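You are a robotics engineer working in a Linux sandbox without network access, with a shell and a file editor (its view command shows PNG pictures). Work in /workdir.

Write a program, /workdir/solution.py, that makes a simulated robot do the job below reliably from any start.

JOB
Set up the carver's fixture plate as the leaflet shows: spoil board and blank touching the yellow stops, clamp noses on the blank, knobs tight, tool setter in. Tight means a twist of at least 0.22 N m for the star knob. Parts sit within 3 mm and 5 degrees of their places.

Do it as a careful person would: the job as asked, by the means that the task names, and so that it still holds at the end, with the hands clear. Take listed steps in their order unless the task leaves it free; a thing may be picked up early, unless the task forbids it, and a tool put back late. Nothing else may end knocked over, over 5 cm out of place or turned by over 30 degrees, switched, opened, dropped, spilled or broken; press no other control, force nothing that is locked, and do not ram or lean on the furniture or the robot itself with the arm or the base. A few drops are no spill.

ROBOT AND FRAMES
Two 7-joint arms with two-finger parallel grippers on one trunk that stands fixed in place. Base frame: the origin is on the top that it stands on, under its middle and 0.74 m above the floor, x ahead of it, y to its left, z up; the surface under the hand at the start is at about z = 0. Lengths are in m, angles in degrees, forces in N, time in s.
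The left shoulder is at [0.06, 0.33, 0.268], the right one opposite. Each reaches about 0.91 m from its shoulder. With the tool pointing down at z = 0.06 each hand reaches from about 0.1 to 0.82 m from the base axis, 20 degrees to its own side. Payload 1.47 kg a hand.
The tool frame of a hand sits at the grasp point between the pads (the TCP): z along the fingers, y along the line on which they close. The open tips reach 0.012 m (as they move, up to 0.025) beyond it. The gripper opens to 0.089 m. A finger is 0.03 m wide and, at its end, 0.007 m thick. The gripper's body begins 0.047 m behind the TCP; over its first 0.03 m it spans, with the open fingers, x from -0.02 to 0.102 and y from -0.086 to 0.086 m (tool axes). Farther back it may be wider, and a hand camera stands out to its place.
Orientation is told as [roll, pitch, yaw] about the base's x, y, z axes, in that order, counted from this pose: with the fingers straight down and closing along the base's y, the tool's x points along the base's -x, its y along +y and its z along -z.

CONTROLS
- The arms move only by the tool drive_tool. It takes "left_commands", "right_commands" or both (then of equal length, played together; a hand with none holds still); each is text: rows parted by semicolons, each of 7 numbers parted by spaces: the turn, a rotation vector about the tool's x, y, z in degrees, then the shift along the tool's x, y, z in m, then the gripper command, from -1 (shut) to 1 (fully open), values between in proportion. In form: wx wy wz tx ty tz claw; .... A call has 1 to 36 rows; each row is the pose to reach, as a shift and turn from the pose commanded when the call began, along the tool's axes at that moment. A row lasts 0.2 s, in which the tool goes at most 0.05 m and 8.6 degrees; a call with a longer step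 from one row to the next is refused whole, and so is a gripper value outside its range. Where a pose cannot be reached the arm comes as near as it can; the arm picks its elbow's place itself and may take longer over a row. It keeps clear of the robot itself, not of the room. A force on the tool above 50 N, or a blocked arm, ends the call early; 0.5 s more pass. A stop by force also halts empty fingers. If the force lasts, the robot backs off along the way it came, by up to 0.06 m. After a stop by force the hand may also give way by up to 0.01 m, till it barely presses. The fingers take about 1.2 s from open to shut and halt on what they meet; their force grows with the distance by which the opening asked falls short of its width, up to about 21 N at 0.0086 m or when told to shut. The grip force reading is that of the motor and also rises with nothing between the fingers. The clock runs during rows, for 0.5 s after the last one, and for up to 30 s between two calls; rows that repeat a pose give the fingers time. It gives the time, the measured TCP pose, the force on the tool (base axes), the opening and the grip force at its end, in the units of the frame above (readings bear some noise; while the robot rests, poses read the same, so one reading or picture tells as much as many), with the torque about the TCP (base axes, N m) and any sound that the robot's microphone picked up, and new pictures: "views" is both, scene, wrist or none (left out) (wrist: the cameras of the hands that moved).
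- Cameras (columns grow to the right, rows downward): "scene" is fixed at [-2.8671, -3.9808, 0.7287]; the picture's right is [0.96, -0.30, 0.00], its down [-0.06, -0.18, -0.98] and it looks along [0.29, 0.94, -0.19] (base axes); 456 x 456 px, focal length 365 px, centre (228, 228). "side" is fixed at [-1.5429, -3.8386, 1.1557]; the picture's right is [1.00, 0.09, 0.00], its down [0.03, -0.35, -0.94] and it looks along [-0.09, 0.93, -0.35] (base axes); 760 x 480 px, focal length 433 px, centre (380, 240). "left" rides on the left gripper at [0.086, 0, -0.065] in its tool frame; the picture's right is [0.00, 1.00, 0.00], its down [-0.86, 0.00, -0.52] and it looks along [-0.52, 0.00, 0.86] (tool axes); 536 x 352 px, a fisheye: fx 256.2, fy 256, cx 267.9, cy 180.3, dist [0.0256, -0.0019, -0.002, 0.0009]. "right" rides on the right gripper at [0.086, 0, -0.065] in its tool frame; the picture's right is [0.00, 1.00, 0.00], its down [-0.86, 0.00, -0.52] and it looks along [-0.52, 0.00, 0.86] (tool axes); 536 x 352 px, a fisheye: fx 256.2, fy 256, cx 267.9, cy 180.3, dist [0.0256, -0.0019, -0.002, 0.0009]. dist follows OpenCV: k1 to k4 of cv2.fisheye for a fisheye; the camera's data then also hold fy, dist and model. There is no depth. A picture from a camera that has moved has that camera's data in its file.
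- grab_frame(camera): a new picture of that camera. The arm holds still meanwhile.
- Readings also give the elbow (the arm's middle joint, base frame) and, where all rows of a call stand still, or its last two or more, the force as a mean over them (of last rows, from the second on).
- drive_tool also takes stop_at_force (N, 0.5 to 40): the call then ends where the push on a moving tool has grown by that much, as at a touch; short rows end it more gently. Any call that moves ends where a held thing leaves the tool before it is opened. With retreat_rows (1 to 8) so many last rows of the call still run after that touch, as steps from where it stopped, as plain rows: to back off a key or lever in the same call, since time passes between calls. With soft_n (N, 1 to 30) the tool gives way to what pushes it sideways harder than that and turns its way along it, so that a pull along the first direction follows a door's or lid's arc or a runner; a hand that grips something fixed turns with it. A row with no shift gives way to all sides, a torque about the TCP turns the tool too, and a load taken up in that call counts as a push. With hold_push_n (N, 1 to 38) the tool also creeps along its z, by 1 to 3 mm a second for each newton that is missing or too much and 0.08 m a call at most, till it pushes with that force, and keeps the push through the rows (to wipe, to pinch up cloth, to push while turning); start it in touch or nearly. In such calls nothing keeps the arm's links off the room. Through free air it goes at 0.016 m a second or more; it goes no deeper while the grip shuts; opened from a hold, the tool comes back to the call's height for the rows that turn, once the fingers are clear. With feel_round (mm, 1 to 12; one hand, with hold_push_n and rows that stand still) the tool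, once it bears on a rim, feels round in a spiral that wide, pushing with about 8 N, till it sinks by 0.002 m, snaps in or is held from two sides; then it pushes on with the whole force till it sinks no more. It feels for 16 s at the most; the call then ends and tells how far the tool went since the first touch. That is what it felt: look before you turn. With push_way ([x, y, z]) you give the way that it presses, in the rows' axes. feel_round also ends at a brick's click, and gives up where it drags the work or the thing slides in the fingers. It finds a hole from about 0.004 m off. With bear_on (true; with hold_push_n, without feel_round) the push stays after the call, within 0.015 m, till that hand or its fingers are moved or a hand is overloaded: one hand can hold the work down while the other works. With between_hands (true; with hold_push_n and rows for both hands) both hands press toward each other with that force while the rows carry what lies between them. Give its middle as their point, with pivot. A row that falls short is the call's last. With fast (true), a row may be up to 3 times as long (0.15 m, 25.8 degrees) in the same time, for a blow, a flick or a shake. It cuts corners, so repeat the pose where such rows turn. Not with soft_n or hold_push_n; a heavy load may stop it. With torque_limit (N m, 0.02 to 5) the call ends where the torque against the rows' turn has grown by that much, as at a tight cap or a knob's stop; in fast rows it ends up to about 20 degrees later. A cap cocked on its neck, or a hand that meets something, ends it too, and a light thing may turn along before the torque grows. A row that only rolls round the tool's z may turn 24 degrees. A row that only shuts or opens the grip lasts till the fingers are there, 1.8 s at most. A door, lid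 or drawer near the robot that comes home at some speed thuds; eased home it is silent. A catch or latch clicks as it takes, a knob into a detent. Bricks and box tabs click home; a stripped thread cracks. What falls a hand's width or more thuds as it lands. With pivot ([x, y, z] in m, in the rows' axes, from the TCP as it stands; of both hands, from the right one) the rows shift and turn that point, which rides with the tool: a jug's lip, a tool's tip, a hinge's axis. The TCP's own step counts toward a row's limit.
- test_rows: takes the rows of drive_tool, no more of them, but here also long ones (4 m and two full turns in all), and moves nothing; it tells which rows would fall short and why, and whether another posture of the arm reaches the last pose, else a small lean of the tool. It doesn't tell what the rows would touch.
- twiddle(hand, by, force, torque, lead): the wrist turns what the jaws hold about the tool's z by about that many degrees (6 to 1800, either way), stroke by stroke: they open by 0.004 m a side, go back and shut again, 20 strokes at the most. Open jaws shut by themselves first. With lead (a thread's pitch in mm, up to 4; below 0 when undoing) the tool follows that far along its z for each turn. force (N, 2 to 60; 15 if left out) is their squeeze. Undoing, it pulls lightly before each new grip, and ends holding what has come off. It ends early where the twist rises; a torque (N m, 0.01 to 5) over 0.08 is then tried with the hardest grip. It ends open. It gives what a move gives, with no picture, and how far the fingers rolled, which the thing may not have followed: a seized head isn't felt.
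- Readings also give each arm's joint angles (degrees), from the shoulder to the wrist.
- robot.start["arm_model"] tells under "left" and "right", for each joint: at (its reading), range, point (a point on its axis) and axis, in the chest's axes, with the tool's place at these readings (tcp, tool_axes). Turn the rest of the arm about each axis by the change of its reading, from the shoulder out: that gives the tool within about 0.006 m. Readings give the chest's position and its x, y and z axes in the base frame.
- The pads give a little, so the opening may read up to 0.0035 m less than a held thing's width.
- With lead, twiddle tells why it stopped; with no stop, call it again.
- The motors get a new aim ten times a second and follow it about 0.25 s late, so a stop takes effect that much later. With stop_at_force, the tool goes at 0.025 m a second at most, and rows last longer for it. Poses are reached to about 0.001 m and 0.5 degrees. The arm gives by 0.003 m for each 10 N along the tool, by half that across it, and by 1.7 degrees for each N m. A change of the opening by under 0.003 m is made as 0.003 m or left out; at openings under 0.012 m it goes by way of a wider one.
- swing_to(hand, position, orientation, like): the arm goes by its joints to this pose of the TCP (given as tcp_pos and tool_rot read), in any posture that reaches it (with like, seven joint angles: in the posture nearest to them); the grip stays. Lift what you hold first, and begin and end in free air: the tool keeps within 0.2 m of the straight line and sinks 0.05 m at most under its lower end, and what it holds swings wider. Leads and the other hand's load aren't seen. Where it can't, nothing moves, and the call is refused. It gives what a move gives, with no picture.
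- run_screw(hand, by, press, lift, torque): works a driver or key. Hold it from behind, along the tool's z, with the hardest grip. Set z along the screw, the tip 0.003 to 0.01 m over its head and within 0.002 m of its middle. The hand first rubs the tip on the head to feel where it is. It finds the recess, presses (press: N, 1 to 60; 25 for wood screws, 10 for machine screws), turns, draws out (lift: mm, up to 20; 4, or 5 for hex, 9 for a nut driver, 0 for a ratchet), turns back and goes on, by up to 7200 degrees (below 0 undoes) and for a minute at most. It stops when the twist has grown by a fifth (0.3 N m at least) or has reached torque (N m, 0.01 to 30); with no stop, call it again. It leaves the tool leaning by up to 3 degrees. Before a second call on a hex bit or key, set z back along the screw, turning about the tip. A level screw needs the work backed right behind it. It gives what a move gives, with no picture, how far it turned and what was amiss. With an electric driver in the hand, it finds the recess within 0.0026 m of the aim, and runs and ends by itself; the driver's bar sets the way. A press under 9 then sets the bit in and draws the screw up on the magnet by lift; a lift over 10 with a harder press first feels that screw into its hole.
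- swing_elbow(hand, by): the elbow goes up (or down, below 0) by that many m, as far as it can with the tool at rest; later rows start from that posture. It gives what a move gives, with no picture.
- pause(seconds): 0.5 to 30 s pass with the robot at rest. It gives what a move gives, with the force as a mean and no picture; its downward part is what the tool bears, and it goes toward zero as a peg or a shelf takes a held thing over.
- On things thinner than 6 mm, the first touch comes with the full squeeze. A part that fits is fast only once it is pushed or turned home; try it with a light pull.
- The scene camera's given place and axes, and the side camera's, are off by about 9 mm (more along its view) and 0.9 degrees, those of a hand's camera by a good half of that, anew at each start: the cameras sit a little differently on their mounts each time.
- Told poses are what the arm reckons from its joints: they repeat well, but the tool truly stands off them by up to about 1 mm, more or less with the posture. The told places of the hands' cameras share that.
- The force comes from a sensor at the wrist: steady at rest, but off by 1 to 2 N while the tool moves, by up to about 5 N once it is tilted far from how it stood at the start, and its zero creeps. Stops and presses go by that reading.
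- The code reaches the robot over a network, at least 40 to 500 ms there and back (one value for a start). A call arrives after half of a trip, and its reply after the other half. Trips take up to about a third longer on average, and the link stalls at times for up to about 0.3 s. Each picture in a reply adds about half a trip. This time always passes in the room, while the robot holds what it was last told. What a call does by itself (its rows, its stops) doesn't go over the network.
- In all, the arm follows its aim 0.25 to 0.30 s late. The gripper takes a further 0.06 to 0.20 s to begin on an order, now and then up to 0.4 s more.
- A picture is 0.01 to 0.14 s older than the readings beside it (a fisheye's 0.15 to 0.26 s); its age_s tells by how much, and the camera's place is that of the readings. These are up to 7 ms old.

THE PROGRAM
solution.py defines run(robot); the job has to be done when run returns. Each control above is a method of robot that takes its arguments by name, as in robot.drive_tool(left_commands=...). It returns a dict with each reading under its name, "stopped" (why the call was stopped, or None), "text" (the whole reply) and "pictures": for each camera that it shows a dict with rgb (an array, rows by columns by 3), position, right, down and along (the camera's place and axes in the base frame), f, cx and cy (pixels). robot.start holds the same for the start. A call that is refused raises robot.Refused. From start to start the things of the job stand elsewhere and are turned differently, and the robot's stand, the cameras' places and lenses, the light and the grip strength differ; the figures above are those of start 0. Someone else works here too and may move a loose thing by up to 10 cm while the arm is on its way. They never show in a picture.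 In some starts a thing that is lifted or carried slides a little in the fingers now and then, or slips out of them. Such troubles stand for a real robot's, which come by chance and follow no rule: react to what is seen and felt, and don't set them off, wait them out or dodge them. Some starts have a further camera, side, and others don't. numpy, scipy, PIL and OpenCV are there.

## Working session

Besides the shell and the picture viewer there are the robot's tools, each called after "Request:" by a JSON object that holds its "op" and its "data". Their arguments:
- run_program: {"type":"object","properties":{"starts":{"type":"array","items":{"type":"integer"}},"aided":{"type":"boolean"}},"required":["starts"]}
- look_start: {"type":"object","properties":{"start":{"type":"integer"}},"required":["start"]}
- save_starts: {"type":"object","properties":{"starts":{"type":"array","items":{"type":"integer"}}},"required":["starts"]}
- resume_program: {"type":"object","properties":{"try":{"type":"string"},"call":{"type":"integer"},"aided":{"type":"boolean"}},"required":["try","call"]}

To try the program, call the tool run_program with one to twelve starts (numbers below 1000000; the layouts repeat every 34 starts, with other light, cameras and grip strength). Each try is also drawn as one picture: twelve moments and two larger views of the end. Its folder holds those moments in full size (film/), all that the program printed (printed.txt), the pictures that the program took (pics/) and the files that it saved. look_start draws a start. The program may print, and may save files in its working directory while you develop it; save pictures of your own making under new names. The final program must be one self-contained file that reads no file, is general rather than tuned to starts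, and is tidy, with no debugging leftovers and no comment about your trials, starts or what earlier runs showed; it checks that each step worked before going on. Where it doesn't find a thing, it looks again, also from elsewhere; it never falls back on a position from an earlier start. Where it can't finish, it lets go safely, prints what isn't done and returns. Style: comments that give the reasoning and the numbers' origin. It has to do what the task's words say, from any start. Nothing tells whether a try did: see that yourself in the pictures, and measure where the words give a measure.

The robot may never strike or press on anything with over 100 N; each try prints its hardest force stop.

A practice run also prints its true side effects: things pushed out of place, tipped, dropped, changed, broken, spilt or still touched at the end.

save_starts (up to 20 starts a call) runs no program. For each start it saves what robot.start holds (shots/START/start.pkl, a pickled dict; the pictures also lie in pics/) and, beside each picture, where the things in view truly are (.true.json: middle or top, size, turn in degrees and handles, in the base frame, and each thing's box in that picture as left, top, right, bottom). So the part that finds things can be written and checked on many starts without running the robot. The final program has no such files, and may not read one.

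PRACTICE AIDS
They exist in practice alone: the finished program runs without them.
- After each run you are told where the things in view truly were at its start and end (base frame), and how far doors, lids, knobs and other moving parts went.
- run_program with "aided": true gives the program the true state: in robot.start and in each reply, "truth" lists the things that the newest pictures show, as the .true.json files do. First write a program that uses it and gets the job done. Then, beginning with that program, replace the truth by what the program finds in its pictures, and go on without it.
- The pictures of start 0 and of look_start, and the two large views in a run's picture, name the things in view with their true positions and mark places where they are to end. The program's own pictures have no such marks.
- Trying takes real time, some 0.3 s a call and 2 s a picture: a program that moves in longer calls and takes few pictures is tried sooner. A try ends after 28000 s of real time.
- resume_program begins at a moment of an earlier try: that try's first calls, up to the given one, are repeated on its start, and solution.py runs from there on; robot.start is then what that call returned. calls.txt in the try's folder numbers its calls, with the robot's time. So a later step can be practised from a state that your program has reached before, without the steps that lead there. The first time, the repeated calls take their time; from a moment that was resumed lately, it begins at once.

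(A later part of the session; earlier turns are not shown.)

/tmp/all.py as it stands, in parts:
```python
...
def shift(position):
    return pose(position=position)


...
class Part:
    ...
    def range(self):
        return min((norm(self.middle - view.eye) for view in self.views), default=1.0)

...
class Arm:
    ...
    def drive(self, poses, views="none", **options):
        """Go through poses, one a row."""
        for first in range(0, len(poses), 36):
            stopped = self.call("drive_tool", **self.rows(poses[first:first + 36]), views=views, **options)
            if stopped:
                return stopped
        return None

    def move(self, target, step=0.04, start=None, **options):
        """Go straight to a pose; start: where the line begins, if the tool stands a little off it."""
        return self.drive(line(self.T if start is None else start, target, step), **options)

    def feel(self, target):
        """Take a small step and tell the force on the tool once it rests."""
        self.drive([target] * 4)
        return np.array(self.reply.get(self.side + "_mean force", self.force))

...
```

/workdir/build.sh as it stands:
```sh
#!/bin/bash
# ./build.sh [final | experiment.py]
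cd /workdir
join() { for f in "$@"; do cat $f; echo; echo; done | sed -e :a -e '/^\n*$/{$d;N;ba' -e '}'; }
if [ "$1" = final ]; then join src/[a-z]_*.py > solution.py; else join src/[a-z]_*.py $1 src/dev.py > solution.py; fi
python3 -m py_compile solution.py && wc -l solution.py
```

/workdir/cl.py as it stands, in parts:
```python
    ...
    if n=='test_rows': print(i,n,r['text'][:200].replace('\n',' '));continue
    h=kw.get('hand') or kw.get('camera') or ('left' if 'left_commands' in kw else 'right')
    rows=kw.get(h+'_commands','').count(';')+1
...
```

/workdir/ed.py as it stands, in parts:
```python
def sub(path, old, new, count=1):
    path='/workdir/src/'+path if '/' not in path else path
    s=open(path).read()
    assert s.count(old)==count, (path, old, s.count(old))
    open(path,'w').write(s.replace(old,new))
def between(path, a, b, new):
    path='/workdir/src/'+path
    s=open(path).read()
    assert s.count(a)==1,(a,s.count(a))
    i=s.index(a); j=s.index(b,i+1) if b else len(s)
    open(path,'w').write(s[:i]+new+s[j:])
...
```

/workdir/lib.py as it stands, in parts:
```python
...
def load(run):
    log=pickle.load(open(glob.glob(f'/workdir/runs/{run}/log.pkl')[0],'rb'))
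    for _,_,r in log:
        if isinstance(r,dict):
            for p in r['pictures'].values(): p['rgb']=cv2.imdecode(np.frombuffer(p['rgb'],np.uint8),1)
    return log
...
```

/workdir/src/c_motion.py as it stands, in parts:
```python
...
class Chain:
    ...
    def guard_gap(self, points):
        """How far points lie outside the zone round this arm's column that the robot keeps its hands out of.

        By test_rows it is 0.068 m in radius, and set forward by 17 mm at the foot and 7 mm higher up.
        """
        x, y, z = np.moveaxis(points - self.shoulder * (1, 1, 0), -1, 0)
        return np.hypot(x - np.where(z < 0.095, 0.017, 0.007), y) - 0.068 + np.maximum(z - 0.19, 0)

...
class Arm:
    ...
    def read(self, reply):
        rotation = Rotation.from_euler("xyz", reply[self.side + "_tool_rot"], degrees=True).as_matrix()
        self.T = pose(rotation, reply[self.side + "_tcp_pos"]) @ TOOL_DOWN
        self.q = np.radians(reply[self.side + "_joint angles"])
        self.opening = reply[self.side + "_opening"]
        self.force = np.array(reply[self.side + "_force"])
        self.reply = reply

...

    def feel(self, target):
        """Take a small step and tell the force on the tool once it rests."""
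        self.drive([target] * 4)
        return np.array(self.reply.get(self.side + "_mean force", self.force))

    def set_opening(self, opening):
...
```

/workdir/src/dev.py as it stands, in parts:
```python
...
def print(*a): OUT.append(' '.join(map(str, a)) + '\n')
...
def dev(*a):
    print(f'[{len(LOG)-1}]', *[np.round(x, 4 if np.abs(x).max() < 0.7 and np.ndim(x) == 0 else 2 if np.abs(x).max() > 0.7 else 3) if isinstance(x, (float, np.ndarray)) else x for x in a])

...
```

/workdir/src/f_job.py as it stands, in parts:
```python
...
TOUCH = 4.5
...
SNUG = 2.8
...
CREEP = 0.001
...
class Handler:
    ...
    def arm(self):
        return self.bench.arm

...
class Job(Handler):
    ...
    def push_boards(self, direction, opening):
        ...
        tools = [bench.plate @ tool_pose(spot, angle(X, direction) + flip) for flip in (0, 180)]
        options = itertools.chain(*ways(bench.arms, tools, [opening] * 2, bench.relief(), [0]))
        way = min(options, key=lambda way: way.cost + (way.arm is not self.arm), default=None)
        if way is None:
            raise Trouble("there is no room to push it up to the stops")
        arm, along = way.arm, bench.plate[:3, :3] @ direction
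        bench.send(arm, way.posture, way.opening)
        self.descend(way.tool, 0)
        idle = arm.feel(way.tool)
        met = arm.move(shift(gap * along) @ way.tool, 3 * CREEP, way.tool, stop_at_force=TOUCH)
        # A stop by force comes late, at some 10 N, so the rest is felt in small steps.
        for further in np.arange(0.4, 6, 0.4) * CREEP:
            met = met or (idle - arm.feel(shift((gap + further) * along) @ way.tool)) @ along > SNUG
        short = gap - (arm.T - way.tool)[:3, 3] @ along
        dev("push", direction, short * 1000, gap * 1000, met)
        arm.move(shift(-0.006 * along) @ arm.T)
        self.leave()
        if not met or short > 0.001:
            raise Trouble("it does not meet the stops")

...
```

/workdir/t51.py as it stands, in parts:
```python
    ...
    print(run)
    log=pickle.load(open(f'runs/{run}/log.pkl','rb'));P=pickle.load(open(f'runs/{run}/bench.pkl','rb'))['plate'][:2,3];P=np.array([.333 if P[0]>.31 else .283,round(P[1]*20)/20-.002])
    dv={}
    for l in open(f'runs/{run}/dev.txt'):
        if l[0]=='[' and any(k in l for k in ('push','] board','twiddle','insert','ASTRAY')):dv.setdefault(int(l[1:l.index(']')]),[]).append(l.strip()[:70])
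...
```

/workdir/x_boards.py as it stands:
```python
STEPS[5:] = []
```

```bash
cd /workdir && ls runs | tail -40 | tr '\n' ' '; cat > t52.py <<'EOF'
# per call detail of the pushes: python3 t52.py run
import sys,pickle,numpy as np
run=sys.argv[1]
log=pickle.load(open(f'runs/{run}/log.pkl','rb'));PP=pickle.load(open(f'runs/{run}/bench.pkl','rb'))['plate'];P=PP[:2,3];P=np.array([.333 if P[0]>.31 else .283,round(P[1]*20)/20-.002])
print('plate',PP[:3,3].round(4),np.degrees(np.arctan2(PP[1,0],PP[0,0])).round(2))
ends=[int(l[1:l.index(']')]) for l in open(f'runs/{run}/dev.txt') if l[0]=='[' and '] push' in l]
for e in ends[int(sys.argv[2]) if len(sys.argv)>2 else 0:]:
    a=e
    while log[a][0]!='test_rows':a-=1
    print('--')
    for i in range(a+1,e+2):
        n,kw,r=log[i]
        side='left' if 'left_commands' in kw else 'right'
        s={}
        for t in r.get('truth',[]):
            d=(np.array(t['centre'][:2])-P)*1000
            if t['centre'][2]>.08:continue
            if 'stop' in t['name']:
                for k,xy in enumerate([(0,98.2),(36.2,50),(36.2,-50)]):
                    if np.hypot(*(d-xy))<6:s[f'y{k}']=(*(d-xy).round().astype(int).tolist(),t['tilt'])
            if ('board' in t['name'] or 'blank' in t['name']) and np.hypot(*d)<15:s[t['name'][-5:]]=(*d.round().astype(int).tolist(),abs(t['yaw'])-90)
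        p=(np.array(r[side+'_tcp_pos'])-PP[:3,3])*1000
        print(i,side[0],p.round(1),r[side+'_tool_rot'],r.get(side+'_mean force',r[side+'_force']),' '.join(f'{k}{v}'.replace(' ','') for k,v in sorted(s.items())),'STOP' if r['stopped'] else '')
EOF
python3 t52.py 020_start10
```

```text
012_start4 013_start13 013_start4 013_start5 013_start7 014_start1 014_start13 014_start3 014_start5 014_start6 014_start7 014_start8 014_start9 015_start7 016_start0 016_start13 016_start24 016_start27 016_start3 016_start9 017_start13 017_start2 017_start24 017_start27 018_start2 018_start27 019_start2 019_start24 020_start10 020_start11 020_start12 020_start14 020_start15 020_start17 020_start18 020_start19 020_start2 020_start20 020_start21 020_start27 plate [ 0.3331 -0.1021  0.018 ] -0.37
--
162 r [  -0.7 -114.8   29.8] [-0.1, 0.3, 89.6] [-0.1, 0.3, -0.2] board(-1,-3,0.0) y0(0,0,0) y1(0,0,0) y2(1,0,0) 
163 r [  -0.4 -114.7   29.9] [0.1, -0.1, 89.6] [-0.18, 0.2, -0.18] board(-1,-3,0.0) y0(0,0,0) y1(0,0,0) y2(1,0,0) 
164 r [  -0.7 -106.3   29.6] [0.1, -0.1, 89.6] [-0.4, 0.0, -0.1] board(-1,-1,0.0) y0(0,0,0) y1(0,0,0) y2(1,0,0) 
165 r [  -1.  -105.5   29.7] [0.1, -0.1, 89.6] [-0.17, 0.19, -0.23] board(-1,0,0.0) y0(0,0,0) y1(0,0,0) y2(1,0,0) 
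166 r [  -0.5 -104.8   29.8] [-0.2, 0.3, 89.6] [-0.09, 0.17, -0.28] board(-1,0,0.0) y0(0,0,0) y1(0,0,0) y2(1,0,0) 
167 r [  -0.4 -104.9   29.7] [0.1, -0.1, 89.6] [-0.07, 0.23, -0.27] board(-1,0,0.0) y0(0,0,0) y1(0,0,0) y2(1,0,0) 
168 r [  -0.4 -104.9   29.8] [0.1, -0.1, 89.6] [-0.01, 0.21, -0.28] board(-1,0,0.0) y0(0,0,0) y1(0,0,0) y2(1,0,0) 
169 r [  -1.3 -104.    29.7] [-0.2, 0.3, 90.0] [-0.1, 0.19, -0.22] board(-1,1,0.0) y0(0,1,0) y1(0,0,0) y2(1,0,0) 
170 r [  -0.3 -103.8   29.5] [0.1, -0.1, 89.6] [-0.28, -1.22, -0.31] board(-1,1,0.0) y0(0,1,0) y1(0,0,0) y2(1,0,0) 
171 r [  -0.8 -103.6   29.5] [0.1, 0.0, 89.5] [-0.05, -2.88, -0.01] board(-1,1,0.0) y0(0,1,1) y1(0,0,0) y2(1,0,0) 
172 r [  -0.8 -108.5   29.5] [0.1, -0.2, 89.5] [0.0, 0.4, -0.2] board(-1,1,0.0) y0(0,1,1) y1(0,0,0) y2(1,0,0) 
--
177 r [-52.5  -0.   29.7] [0.3, 0.1, 179.7] [0.0, 0.1, -0.4] board(-1,1,0.0) y0(0,1,1) y1(0,0,0) y2(1,0,0) 
178 r [-51.6   0.2  29.9] [-0.2, -0.1, 179.7] [-0.1, 0.29, -0.38] board(-1,1,0.0) y0(0,1,1) y1(0,0,0) y2(1,0,0) 
179 r [-44.2  -0.   29.8] [0.2, 0.1, 179.2] [-0.2, 0.2, -0.3] board(-1,-1,0.0) y0(0,0,0) y1(0,0,0) y2(1,0,0) 
180 r [-43.5   0.7  29.8] [-0.2, -0.1, 179.7] [-0.31, 0.08, -0.27] board(0,-1,0.0) y0(0,0,0) y1(0,0,0) y2(1,0,0) 
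181 r [-43.6   0.7  31. ] [0.2, 0.2, 179.7] [-0.27, 0.0, -0.42] board(0,-1,0.0) y0(0,0,0) y1(0,0,0) y2(1,0,0) 
182 r [-42.6  -0.7  29.7] [-0.2, -0.1, 179.7] [-0.04, 0.06, -0.23] board(0,-1,0.0) y0(0,0,0) y1(1,0,0) y2(1,0,0) 
183 r [-42.3   1.1  29.6] [-0.2, -0.1, 179.7] [-0.02, 0.02, -0.24] board(1,-1,0.0) y0(0,0,0) y1(1,0,0) y2(1,0,0) 
184 r [-42.4  -0.   30.4] [0.2, 0.1, 179.8] [-0.99, 0.21, -0.55] board(1,-2,0.0) y0(0,0,0) y1(1,0,1) y2(1,0,1) 
185 r [-42.1   0.3  29.5] [0.3, 0.0, 179.4] [-2.82, -0.36, 0.74] board(1,-2,0.0) y0(0,0,0) y1(1,0,1) y2(1,0,1) 
186 r [-41.9  -0.7  29.6] [-0.2, -0.2, 179.7] [-3.72, 0.12, -0.28] board(1,-2,0.0) y0(0,0,0) y1(1,0,1) y2(1,0,1) 
187 r [-46.1   0.6  30.1] [-0.3, 0.0, 179.6] [0.2, 0.2, -0.4] board(1,-2,0.0) y0(0,0,0) y1(1,0,2) y2(1,0,0) 
--
211 r [   0.4 -114.1   29.1] [0.2, -0.3, -90.4] [0.1, 0.1, -0.1] blank(-2,-2,0.0) board(1,-2,0.0) y0(0,0,0) y1(1,0,1) y2(1,0,0) 
212 r [  -1.  -114.5   30.5] [-0.1, 0.1, -90.4] [0.12, 0.12, -0.21] blank(-2,-2,0.0) board(1,-2,0.0) y0(0,0,0) y1(1,0,1) y2(1,0,0) 
213 r [  -0.8 -106.1   29.3] [-0.1, 0.1, -90.3] [-0.1, -0.3, -0.2] blank(-2,-1,0.0) board(1,-1,0.0) y0(0,0,0) y1(1,0,0) y2(1,0,0) 
214 r [  -1.4 -105.3   30.2] [-0.1, 0.1, -90.3] [0.12, -0.33, -0.35] blank(-2,0,0.0) board(1,0,0.0) y0(0,0,0) y1(1,0,0) y2(1,0,0) 
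215 r [  -0.5 -104.6   29.2] [0.2, -0.3, -90.3] [0.13, 0.21, -0.42] blank(-2,0,0.0) board(1,0,0.0) y0(0,0,0) y1(1,0,0) y2(1,0,0) 
216 r [   0.2 -105.5   30.4] [-0.1, 0.1, -90.3] [0.11, 0.23, -0.4] blank(-2,0,0.0) board(1,0,0.0) y0(0,0,0) y1(1,0,0) y2(1,0,0) 
217 r [  -1.  -104.    29.1] [-0.1, 0.1, -90.3] [0.38, -0.58, -0.12] blank(-2,1,0.0) board(1,1,0.0) y0(0,1,0) y1(1,0,0) y2(1,0,0) 
218 r [  -1.4 -104.    30.1] [0.3, 0.3, -90.8] [0.13, -0.14, -0.58] blank(-2,1,0.0) board(1,1,0.0) y0(0,1,0) y1(1,0,0) y2(1,0,0) 
219 r [  -0.4 -103.7   30.1] [0.2, -0.4, -90.3] [-0.02, -1.4, -0.44] blank(-2,1,0.0) board(1,1,0.0) y0(0,1,1) y1(1,0,0) y2(1,0,0) 
220 r [  -0.5 -103.3   29.1] [-0.1, -0.1, -90.4] [0.44, -2.56, -0.15] blank(-2,2,1.0) board(1,1,0.0) y0(0,1,1) y1(1,0,0) y2(1,0,0) 
221 r [  -0.9 -103.1   29.3] [-0.2, -0.2, -90.4] [0.14, -3.5, -0.49] blank(-3,2,1.0) board(0,1,0.0) y0(0,1,1) y1(1,0,0) y2(1,0,0) 
222 r [  -0.  -108.4   29.8] [-0.1, 0.0, -90.3] [0.3, 0.3, -0.6] blank(-3,1,1.0) board(1,1,0.0) y0(0,1,1) y1(1,0,0) y2(1,0,0) 
--
227 r [-52.3   0.4  30.3] [-0.4, 0.1, 179.8] [0.2, 0.2, -0.5] blank(-3,1,1.0) board(1,1,0.0) y0(0,1,1) y1(1,0,0) y2(1,0,0) 
228 r [-53.6   0.9  30.3] [0.3, 0.0, 179.2] [0.25, 0.26, -0.5] blank(-3,1,1.0) board(1,1,0.0) y0(0,1,1) y1(1,0,0) y2(1,0,0) 
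229 r [-43.6   0.4  30.2] [-0.2, -0.3, 179.8] [-0.4, 0.3, -0.3] blank(0,1,0.0) board(1,1,0.0) y0(0,1,2) y1(1,0,0) y2(1,0,0) 
230 r [-43.6   0.5  29.2] [0.2, 0.0, 179.8] [0.18, 0.11, -0.45] blank(0,1,0.0) board(1,1,0.0) y0(0,1,2) y1(1,0,0) y2(1,0,0) 
231 r [-43.5   0.3  30.1] [0.0, 0.4, 179.3] [0.18, 0.31, -0.48] blank(0,1,0.0) board(1,1,0.0) y0(0,1,2) y1(1,0,0) y2(1,0,0) 
232 r [-42.7   0.3  29.9] [-0.1, -0.3, 179.8] [0.11, 0.19, -0.56] blank(1,1,0.0) board(1,1,0.0) y0(0,1,2) y1(1,0,0) y2(1,0,0) 
233 r [-42.5   0.1  30. ] [0.0, 0.4, 179.7] [-0.74, 0.12, 0.08] blank(1,-1,1.0) board(1,-1,0.0) y0(0,1,0) y1(1,1,7) y2(1,0,0) 
234 r [-42.4  -0.   30. ] [-0.1, -0.3, 179.7] [0.26, 0.27, -0.41] blank(1,-1,1.0) board(1,-1,0.0) y0(0,1,0) y1(1,1,7) y2(1,0,0) 
235 r [-41.9   0.1  30. ] [0.3, -0.2, 179.9] [-2.13, 0.11, 0.49] blank(1,-1,1.0) board(1,-1,0.0) y0(0,1,0) y1(2,1,7) y2(1,0,1) 
236 r [-41.9   0.1  29.8] [0.2, 0.0, 179.6] [-3.95, 0.22, -0.79] blank(2,-1,1.0) board(1,-1,0.0) y0(0,1,0) y1(2,1,7) y2(1,0,1) 
237 r [-46.    1.4  30. ] [0.0, 0.3, 179.4] [0.4, 0.4, -0.5] blank(1,-1,1.0) board(1,-1,0.0) y0(0,1,0) y1(1,1,7) y2(1,0,1) 
```

```bash
cd /workdir && cat > t53.py <<'EOF'
import sys,pickle,numpy as np
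run=sys.argv[1]
log=pickle.load(open(f'runs/{run}/log.pkl','rb'))
for i in range(int(sys.argv[2]),int(sys.argv[3])):
    n,kw,r=log[i]
    if n!='drive_tool':print(i,n);continue
    side='left' if 'left_commands' in kw else 'right'
    rows=kw[side+'_commands'].split(';');last=np.array(rows[-1].split(),float)
    print(i,len(rows),last[:3].round(2),(last[3:6]*1000).round(1),r[side+'_joint angles'],(np.array(r[side+'_tcp_pos'])*1000).round(1),r[side+'_tool_rot'])
EOF
python3 t53.py 020_start10 176 188; python3 t53.py 020_start10 226 238; python3 - <<'EOF'
import pickle
log=pickle.load(open('/workdir/runs/020_start10/log.pkl','rb'))
print(log[233][2]['text'])
EOF
```

```text
176 test_rows
177 18 [-0.2   0.1   0.07] [-0.   0.8 82.2] [54.0, -6.9, -8.4, 159.9, -2.8, 27.0, 48.4] [ 280.6 -102.1   47.7] [0.3, 0.1, 179.7]
178 4 [ 0.3  -0.1   0.07] [ 0.3 -0.4 -0.3] [54.1, -6.8, -8.8, 159.9, -1.8, 26.8, 47.3] [ 281.5 -101.9   47.9] [-0.2, -0.1, 179.7]
179 3 [-0.2   0.1   0.07] [ 7.6 -0.2 -0.1] [53.5, -5.9, -8.9, 158.8, -2.6, 27.1, 47.7] [ 288.9 -102.1   47.8] [0.2, 0.1, 179.2]
180 4 [ 0.2  -0.1  -0.43] [ 0.6 -0.3 -0.2] [53.6, -5.7, -9.2, 158.7, -1.5, 26.9, 46.1] [ 289.6 -101.4   47.8] [-0.2, -0.1, 179.7]
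181 4 [-0.2   0.1   0.07] [ 0.3  0.4 -0.2] [53.5, -5.9, -8.9, 158.6, -2.6, 27.3, 47.2] [ 289.5 -101.4   49. ] [0.2, 0.2, 179.7]
182 4 [ 0.2  -0.2   0.07] [0.8 0.4 1. ] [53.5, -5.7, -9.3, 158.7, -1.6, 26.9, 45.9] [ 290.5 -102.8   47.7] [-0.2, -0.1, 179.7]
183 4 [-0.2   0.1   0.07] [ 0.2 -1.  -0.3] [53.6, -5.5, -9.2, 158.5, -1.5, 26.9, 46.0] [ 290.8 -101.    47.6] [-0.2, -0.1, 179.7]
184 4 [-0.2   0.1   0.07] [ 0.3  0.8 -0.4] [53.3, -5.7, -9.0, 158.5, -2.5, 27.3, 46.8] [ 290.7 -102.1   48.4] [0.2, 0.1, 179.8]
185 4 [ 0.2  -0.1   0.17] [ 0.8 -0.3  0.4] [53.4, -5.4, -9.0, 158.3, -2.3, 27.2, 47.1] [ 291.  -101.8   47.5] [0.3, 0.0, 179.4]
186 4 [ 0.3   0.   -0.23] [ 0.9 -0.  -0.5] [53.4, -5.6, -9.3, 158.6, -1.3, 26.9, 45.4] [ 291.2 -102.8   47.6] [-0.2, -0.2, 179.7]
187 1 [ 0. -0. -0.] [-6. -0.  0.] [53.5, -6.2, -8.9, 159.2, -1.6, 26.7, 46.6] [ 287.  -101.5   48.1] [-0.3, 0.0, 179.6]
226 test_rows
227 18 [ 0.2  -0.    0.07] [ 0.1 -0.3 81.8] [53.6, -7.0, -8.2, 160.2, -1.7, 26.4, 47.3] [ 280.8 -101.7   48.3] [-0.4, 0.1, 179.8]
228 4 [-0.4  -0.1   0.17] [-0.5  0.   0.3] [53.6, -6.9, -7.7, 159.8, -2.4, 27.2, 48.8] [ 279.5 -101.2   48.3] [0.3, 0.0, 179.2]
229 3 [ 0.3   0.   -0.43] [9.6 0.4 0.3] [53.1, -5.8, -8.8, 158.6, -1.2, 27.2, 45.7] [ 289.5 -101.7   48.2] [-0.2, -0.3, 179.8]
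230 4 [-0.2   0.3   0.17] [0.  0.1 0.2] [53.0, -5.5, -8.5, 158.6, -2.1, 27.0, 46.7] [ 289.5 -101.6   47.2] [0.2, 0.0, 179.8]
231 4 [ 0.2  -0.    0.17] [ 0.4  0.2 -0.8] [52.9, -5.9, -8.4, 158.9, -2.5, 26.7, 47.5] [ 289.6 -101.8   48.1] [0.0, 0.4, 179.3]
232 4 [ 0.   -0.4  -0.33] [ 0.7 -0.   0.1] [53.0, -5.6, -8.8, 158.5, -1.1, 27.2, 45.5] [ 290.4 -101.8   47.9] [-0.1, -0.3, 179.8]
233 4 [-0.1   0.3   0.17] [ 0.3 -0.  -0.1] [52.8, -5.8, -8.4, 158.8, -2.4, 26.7, 46.9] [ 290.6 -102.    48. ] [0.0, 0.4, 179.7]
234 4 [-0.   -0.4   0.07] [ 0.5 -0.2 -0. ] [53.0, -5.6, -8.8, 158.5, -1.1, 27.2, 45.5] [ 290.7 -102.1   48. ] [-0.1, -0.3, 179.7]
235 4 [-0.1   0.3   0.07] [ 0.8 -0.3 -0. ] [52.8, -5.4, -8.5, 158.2, -2.0, 27.5, 46.3] [ 291.2 -102.    48. ] [0.3, -0.2, 179.9]
236 4 [0.3  0.2  0.27] [ 0.7 -0.2 -0. ] [52.8, -5.4, -8.5, 158.4, -2.0, 27.2, 46.5] [ 291.2 -102.    47.8] [0.2, 0.0, 179.6]
237 1 [ 0.  0. -0.] [-6.  0.  0.] [52.9, -6.1, -8.0, 159.1, -2.4, 26.7, 47.7] [ 287.1 -100.7   48. ] [0.0, 0.3, 179.4]
time_s: 524.2
left_tcp_pos: [0.2574, 0.3301, 0.6419]
left_tool_rot: [0.1, 14.8, -180.0]
left_force: [-0.6, -0.4, 0.0]
left_mean force: [-0.69, -0.44, 0.0]
left_wrist_torque: [0.07, -0.09, 0.0]
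left_opening: 0.0395
left_gripper_force: 0.1
left_joint angles: [0.3, -29.7, -0.2, 69.6, 0.0, 125.3, 0.2]
left_elbow: [-0.0389, 0.331, 0.549]
right_tcp_pos: [0.2906, -0.102, 0.048]
right_tool_rot: [0.0, 0.4, 179.7]
right_force: [-0.3, 0.1, -0.2]
right_mean force: [-0.74, 0.12, 0.08]
right_wrist_torque: [-0.05, 0.04, -0.02]
right_opening: 0.03
right_gripper_force: 0.5
right_joint angles: [52.8, -5.8, -8.4, 158.8, -2.4, 26.7, 46.9]
right_elbow: [0.079, -0.3171, 0.5649]
right joints allow a turn about the tool's z of: [130.0, -230.0]
chest position: [-0.0001, -0.0, 0.268]
chest axes: [[1.0, 0.0, 0.0], [0.0, 1.0, 0.0], [0.0, 0.0, 1.0]]
```

```bash
cd /workdir && python3 - <<'EOF'
from ed import *
sub(C,'''    def feel(self, target):
        """Take a small step and tell the force on the tool once it rests."""
        self.drive([target] * 4)
        return np.array(self.reply.get(self.side + "_mean force", self.force))
''','''    def feel(self, step):
        """Take a small step and tell the force on the tool once it rests.

        The pose's error is left alone: making up for it reverses joints, which jolts the tips by 2 mm.
        """
        self.drive([shift(step) @ self.T] * 4)
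        return np.array(self.reply.get(self.side + "_mean force", self.force))
''')
between(F,'''        idle = arm.feel(way.tool)''','''        short = gap -''','''        idle = arm.feel(0 * along)
        ahead = gap + (way.tool - arm.T)[:3, 3] @ along
        met = arm.move(shift(ahead * along) @ arm.T, CREEP, stop_at_force=TOUCH)
        # A stop by force comes late, at some 10 N, so the rest is felt in small steps.
        for _ in range(20):
            met = met or (idle - arm.feel(0.3 * CREEP * along)) @ along > SNUG
''')
EOF
grep -n "def push_boards" -A34 src/f_job.py; cat ed.py; ./build.sh x_boards.py
```

```text
343:    def push_boards(self, direction, opening):
344-        """Push the boards up to the stops with the fingers' edges.
345-
346-        The edges span both boards, so these end flush. That matters: the stops sit loose in their
347-        holes, and a blank that stands 1 mm proud of the spoil board leans them over by 6 degrees.
348-        """
349-        bench = self.bench
350-        home = apply(STEPS[3].place, SPOIL.corners) @ direction
351-        now = [apply(inv(bench.plate) @ part.T, part.shape.corners) @ direction for part in bench.parts
352-               if part.shape in BOARDS and bench.on_plate(part.middle)]
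353-        gap = home.min() - np.min([home, *now]) + 0.006
354-        spot = (home.min() - gap - PAD_HALF_WIDTH) * direction + (0.005 + tip_reach(opening)) * Z
355-        tools = [bench.plate @ tool_pose(spot, angle(X, direction) + flip) for flip in (0, 180)]
356-        options = itertools.chain(*ways(bench.arms, tools, [opening] * 2, bench.relief(), [0]))
357-        way = min(options, key=lambda way: way.cost + (way.arm is not self.arm), default=None)
358-        if way is None:
359-            raise Trouble("there is no room to push it up to the stops")
360-        arm, along = way.arm, bench.plate[:3, :3] @ direction
361-        bench.send(arm, way.posture, way.opening)
362-        self.descend(way.tool, 0)
363-        idle = arm.feel(0 * along)
364-        ahead = gap + (way.tool - arm.T)[:3, 3] @ along
365-        met = arm.move(shift(ahead * along) @ arm.T, CREEP, stop_at_force=TOUCH)
366-        # A stop by force comes late, at some 10 N, so the rest is felt in small steps.
367-        for _ in range(20):
368-            met = met or (idle - arm.feel(0.3 * CREEP * along)) @ along > SNUG
369-        short = gap - (arm.T - way.tool)[:3, 3] @ along
370-        dev("push", direction, short * 1000, gap * 1000, met)
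371-        arm.move(shift(-0.006 * along) @ arm.T)
372-        self.leave()
373-        if not met or short > 0.001:
374-            raise Trouble("it does not meet the stops")
375-
376-    def screw_down(self, tool):
377-        arm, entry = self.arm, ENTRY[KNOB]
def sub(path, old, new, count=1):
    path='/workdir/src/'+path if '/' not in path else path
    s=open(path).read()
    assert s.count(old)==count, (path, old, s.count(old))
    open(path,'w').write(s.replace(old,new))
def between(path, a, b, new):
    path='/workdir/src/'+path
    s=open(path).read()
    assert s.count(a)==1,(a,s.count(a))
    i=s.index(a); j=s.index(b,i+1) if b else len(s)
    open(path,'w').write(s[:i]+new+s[j:])
A,B,C,D,E,F='a_parts.py','b_vision.py','c_motion.py','d_bench.py','e_plans.py','f_job.py'
2221 solution.py
```

Request:
{"op": "run_program", "data": {"starts": [10,11,15,12], "aided": true}}

```text
start 10: the program ran to its end; ended at 532 s after 267 calls; force stops 0; side effects: none; picture: runs/021_start10/film.png
truly, at the start (base frame, m): yellow stop middle [0.584, 0.189, 0.018], turned -169.0 degrees; red heel post middle [0.545, 0.129, 0.021], turned -126.0 degrees; blue strap clamp middle [0.334, -0.345, 0.005], turned -70.0 degrees; yellow stop middle [0.086, -0.024, 0.018], turned 5.0 degrees; red heel post middle [0.47, -0.07, 0.021], turned 36.0 degrees; blue strap clamp middle [0.143, -0.104, 0.005], turned -120.0 degrees; yellow stop middle [0.536, 0.324, 0.018], turned -65.0 degrees; red heel post middle [0.143, 0.016, 0.021], turned -116.0 degrees; blue strap clamp middle [0.574, -0.417, 0.005], turned 65.0 degrees; spoil board middle [0.163, 0.19, 0.005], turned 80.0 degrees; thick carving blank middle [0.291, 0.187, 0.009], turned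 -87.0 degrees; green tool setter middle [0.175, -0.312, 0.016], turned 22.0 degrees; star knob middle [0.485, -0.433, 0.012], turned 88.0 degrees; star knob middle [0.231, -0.416, 0.012], turned -26.0 degrees; star knob middle [0.33, -0.482, 0.012], turned 145.0 degrees; leaflet middle [0.623, -0.14, 0.133], turned -88.0 degrees
truly, at the end (base frame, m): yellow stop middle [0.333, -0.004, 0.023], turned 77.0 degrees; red heel post middle [0.545, 0.129, 0.021], turned -126.0 degrees; blue strap clamp middle [0.334, -0.345, 0.005], turned -70.0 degrees; yellow stop middle [0.37, -0.152, 0.023], turned -82.0 degrees; red heel post middle [0.47, -0.07, 0.021], turned 36.0 degrees; blue strap clamp middle [0.143, -0.104, 0.005], turned -120.0 degrees; yellow stop middle [0.37, -0.052, 0.023], turned -147.0 degrees; red heel post middle [0.143, 0.016, 0.021], turned -116.0 degrees; blue strap clamp middle [0.574, -0.417, 0.005], turned 65.0 degrees; spoil board middle [0.334, -0.104, 0.023], turned -90.0 degrees; thick carving blank middle [0.334, -0.104, 0.037], turned -90.0 degrees; green tool setter middle [0.175, -0.312, 0.016], turned 22.0 degrees; star knob middle [0.485, -0.433, 0.012], turned 88.0 degrees; star knob middle [0.231, -0.416, 0.012], turned -26.0 degrees; star knob middle [0.33, -0.482, 0.012], turned 145.0 degrees
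yellow stop: there is no room to set it down as it is held.
The fixture is set up.
calls 268 cpu 31

start 11: the program ran to its end; ended at 447 s after 224 calls; force stops 0; side effects: none; picture: runs/021_start11/film.png
truly, at the start (base frame, m): yellow stop middle [0.097, 0.196, 0.018], turned 4.0 degrees; red heel post middle [0.49, 0.448, 0.021], turned -110.0 degrees; blue strap clamp middle [0.426, -0.042, 0.005], turned 180.0 degrees; yellow stop middle [0.475, 0.366, 0.018], turned -75.0 degrees; red heel post middle [0.396, 0.554, 0.021], turned 140.0 degrees; blue strap clamp middle [0.383, -0.258, 0.005], turned -26.0 degrees; yellow stop middle [0.111, 0.24, 0.018], turned -83.0 degrees; red heel post middle [0.444, 0.12, 0.021], turned 23.0 degrees; blue strap clamp middle [0.127, -0.06, 0.005], turned -73.0 degrees; spoil board middle [0.072, 0.476, 0.005], turned -18.0 degrees; thick carving blank middle [0.308, 0.435, 0.009], turned -93.0 degrees; green tool setter middle [0.315, -0.238, 0.016], turned 168.0 degrees; star knob middle [0.175, -0.186, 0.012], turned 24.0 degrees; star knob middle [0.252, -0.076, 0.012], turned -27.0 degrees; star knob middle [0.429, -0.142, 0.012], turned 48.0 degrees; drilled post block middle [0.403, 0.423, 0.01], turned -90.0 degrees
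truly, at the end (base frame, m): yellow stop middle [0.32, 0.098, 0.023], turned 34.0 degrees; red heel post middle [0.49, 0.448, 0.021], turned -110.0 degrees; blue strap clamp middle [0.426, -0.042, 0.005], turned 180.0 degrees; yellow stop middle [0.283, 0.247, 0.023], turned 148.0 degrees; red heel post middle [0.396, 0.554, 0.021], turned 140.0 degrees; blue strap clamp middle [0.383, -0.258, 0.005], turned -26.0 degrees; yellow stop middle [0.32, 0.198, 0.023], turned -62.0 degrees; red heel post middle [0.444, 0.12, 0.021], turned 23.0 degrees; blue strap clamp middle [0.127, -0.06, 0.005], turned -73.0 degrees; spoil board middle [0.284, 0.149, 0.023], turned 90.0 degrees; thick carving blank middle [0.284, 0.149, 0.037], turned 90.0 degrees; green tool setter middle [0.315, -0.238, 0.016], turned 168.0 degrees; star knob middle [0.175, -0.186, 0.012], turned 24.0 degrees; star knob middle [0.252, -0.076, 0.012], turned -27.0 degrees; star knob middle [0.429, -0.142, 0.012], turned 48.0 degrees
The fixture is set up.
calls 225 cpu 16

start 15: the program ran to its end; ended at 508 s after 274 calls; force stops 0; side effects: none; picture: runs/021_start15/film.png
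truly, at the start (base frame, m): yellow stop middle [0.489, 0.345, 0.018], turned -159.0 degrees; red heel post middle [0.184, 0.293, 0.021], turned -64.0 degrees; blue strap clamp middle [0.101, 0.078, 0.005], turned -134.0 degrees; yellow stop middle [0.466, 0.598, 0.018], turned -122.0 degrees; red heel post middle [0.476, 0.191, 0.021], turned 7.0 degrees; blue strap clamp middle [0.42, -0.233, 0.005], turned -68.0 degrees; yellow stop middle [0.142, 0.231, 0.018], turned -133.0 degrees; red heel post middle [0.572, 0.425, 0.021], turned 35.0 degrees; blue strap clamp middle [0.206, -0.138, 0.005], turned -67.0 degrees; spoil board middle [0.153, 0.529, 0.005], turned 129.0 degrees; thick carving blank middle [0.322, 0.521, 0.009], turned -87.0 degrees; green tool setter middle [0.339, -0.24, 0.016], turned 62.0 degrees; star knob middle [0.285, -0.032, 0.012], turned -23.0 degrees; star knob middle [0.392, -0.308, 0.012], turned -158.0 degrees; star knob middle [0.351, -0.118, 0.012], turned -52.0 degrees; leaflet middle [0.62, 0.103, 0.133], turned -93.0 degrees
truly, at the end (base frame, m): yellow stop middle [0.37, 0.248, 0.023], turned -169.0 degrees; red heel post middle [0.184, 0.293, 0.021], turned -64.0 degrees; blue strap clamp middle [0.101, 0.078, 0.005], turned -134.0 degrees; yellow stop middle [0.333, 0.297, 0.023], turned 174.0 degrees; red heel post middle [0.476, 0.191, 0.021], turned 7.0 degrees; blue strap clamp middle [0.42, -0.233, 0.005], turned -68.0 degrees; yellow stop middle [0.37, 0.148, 0.023], turned -152.0 degrees; red heel post middle [0.572, 0.425, 0.021], turned 35.0 degrees; blue strap clamp middle [0.206, -0.138, 0.005], turned -67.0 degrees; spoil board middle [0.334, 0.198, 0.023], turned -90.0 degrees; thick carving blank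 middle [0.334, 0.198, 0.037], turned -90.0 degrees; green tool setter middle [0.339, -0.24, 0.016], turned 62.0 degrees; star knob middle [0.285, -0.032, 0.012], turned -23.0 degrees; star knob middle [0.392, -0.308, 0.012], turned -158.0 degrees; star knob middle [0.351, -0.118, 0.012], turned -52.0 degrees
spoil board: the fingers did not close on it.
blank: there is no room to set it down as it is held.
The fixture is set up.
calls 275 cpu 19

start 12: the program ran to its end; ended at 467 s after 243 calls; force stops 0; side effects: none; picture: runs/021_start12/film.png
truly, at the start (base frame, m): yellow stop middle [0.331, 0.477, 0.018], turned -31.0 degrees; red heel post middle [0.198, 0.308, 0.021], turned -177.0 degrees; blue strap clamp middle [0.043, -0.103, 0.005], turned -97.0 degrees; yellow stop middle [0.514, 0.318, 0.018], turned -162.0 degrees; red heel post middle [0.165, 0.379, 0.011], turned -63.0 degrees; blue strap clamp middle [0.431, -0.047, 0.005], turned -27.0 degrees; yellow stop middle [0.157, 0.096, 0.018], turned -163.0 degrees; red heel post middle [0.424, 0.181, 0.021], turned 20.0 degrees; blue strap clamp middle [0.351, -0.265, 0.005], turned 153.0 degrees; spoil board middle [0.062, 0.168, 0.005], turned -121.0 degrees; thick carving blank middle [0.289, 0.329, 0.009], turned -91.0 degrees; green tool setter middle [0.35, -0.169, 0.016], turned -152.0 degrees; star knob middle [0.221, -0.311, 0.012], turned 58.0 degrees; star knob middle [0.225, -0.16, 0.012], turned -20.0 degrees; star knob middle [0.095, -0.202, 0.012], turned -105.0 degrees; leaflet middle [0.581, 0.045, 0.133], turned -89.0 degrees
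truly, at the end (base frame, m): yellow stop middle [0.32, 0.098, 0.023], turned 160.0 degrees; red heel post middle [0.198, 0.308, 0.021], turned -177.0 degrees; blue strap clamp middle [0.043, -0.103, 0.005], turned -97.0 degrees; yellow stop middle [0.283, 0.147, 0.023], turned 169.0 degrees; red heel post middle [0.165, 0.379, 0.011], turned -63.0 degrees; blue strap clamp middle [0.431, -0.047, 0.005], turned -27.0 degrees; yellow stop middle [0.32, -0.002, 0.023], turned -136.0 degrees; red heel post middle [0.424, 0.181, 0.021], turned 20.0 degrees; blue strap clamp middle [0.351, -0.265, 0.005], turned 153.0 degrees; spoil board middle [0.284, 0.049, 0.023], turned -90.0 degrees; thick carving blank middle [0.284, 0.049, 0.037], turned -90.0 degrees; green tool setter middle [0.35, -0.169, 0.016], turned -152.0 degrees; star knob middle [0.221, -0.311, 0.012], turned 58.0 degrees; star knob middle [0.225, -0.16, 0.012], turned -20.0 degrees; star knob middle [0.095, -0.202, 0.012], turned -105.0 degrees
The fixture is set up.
calls 244 cpu 19
```

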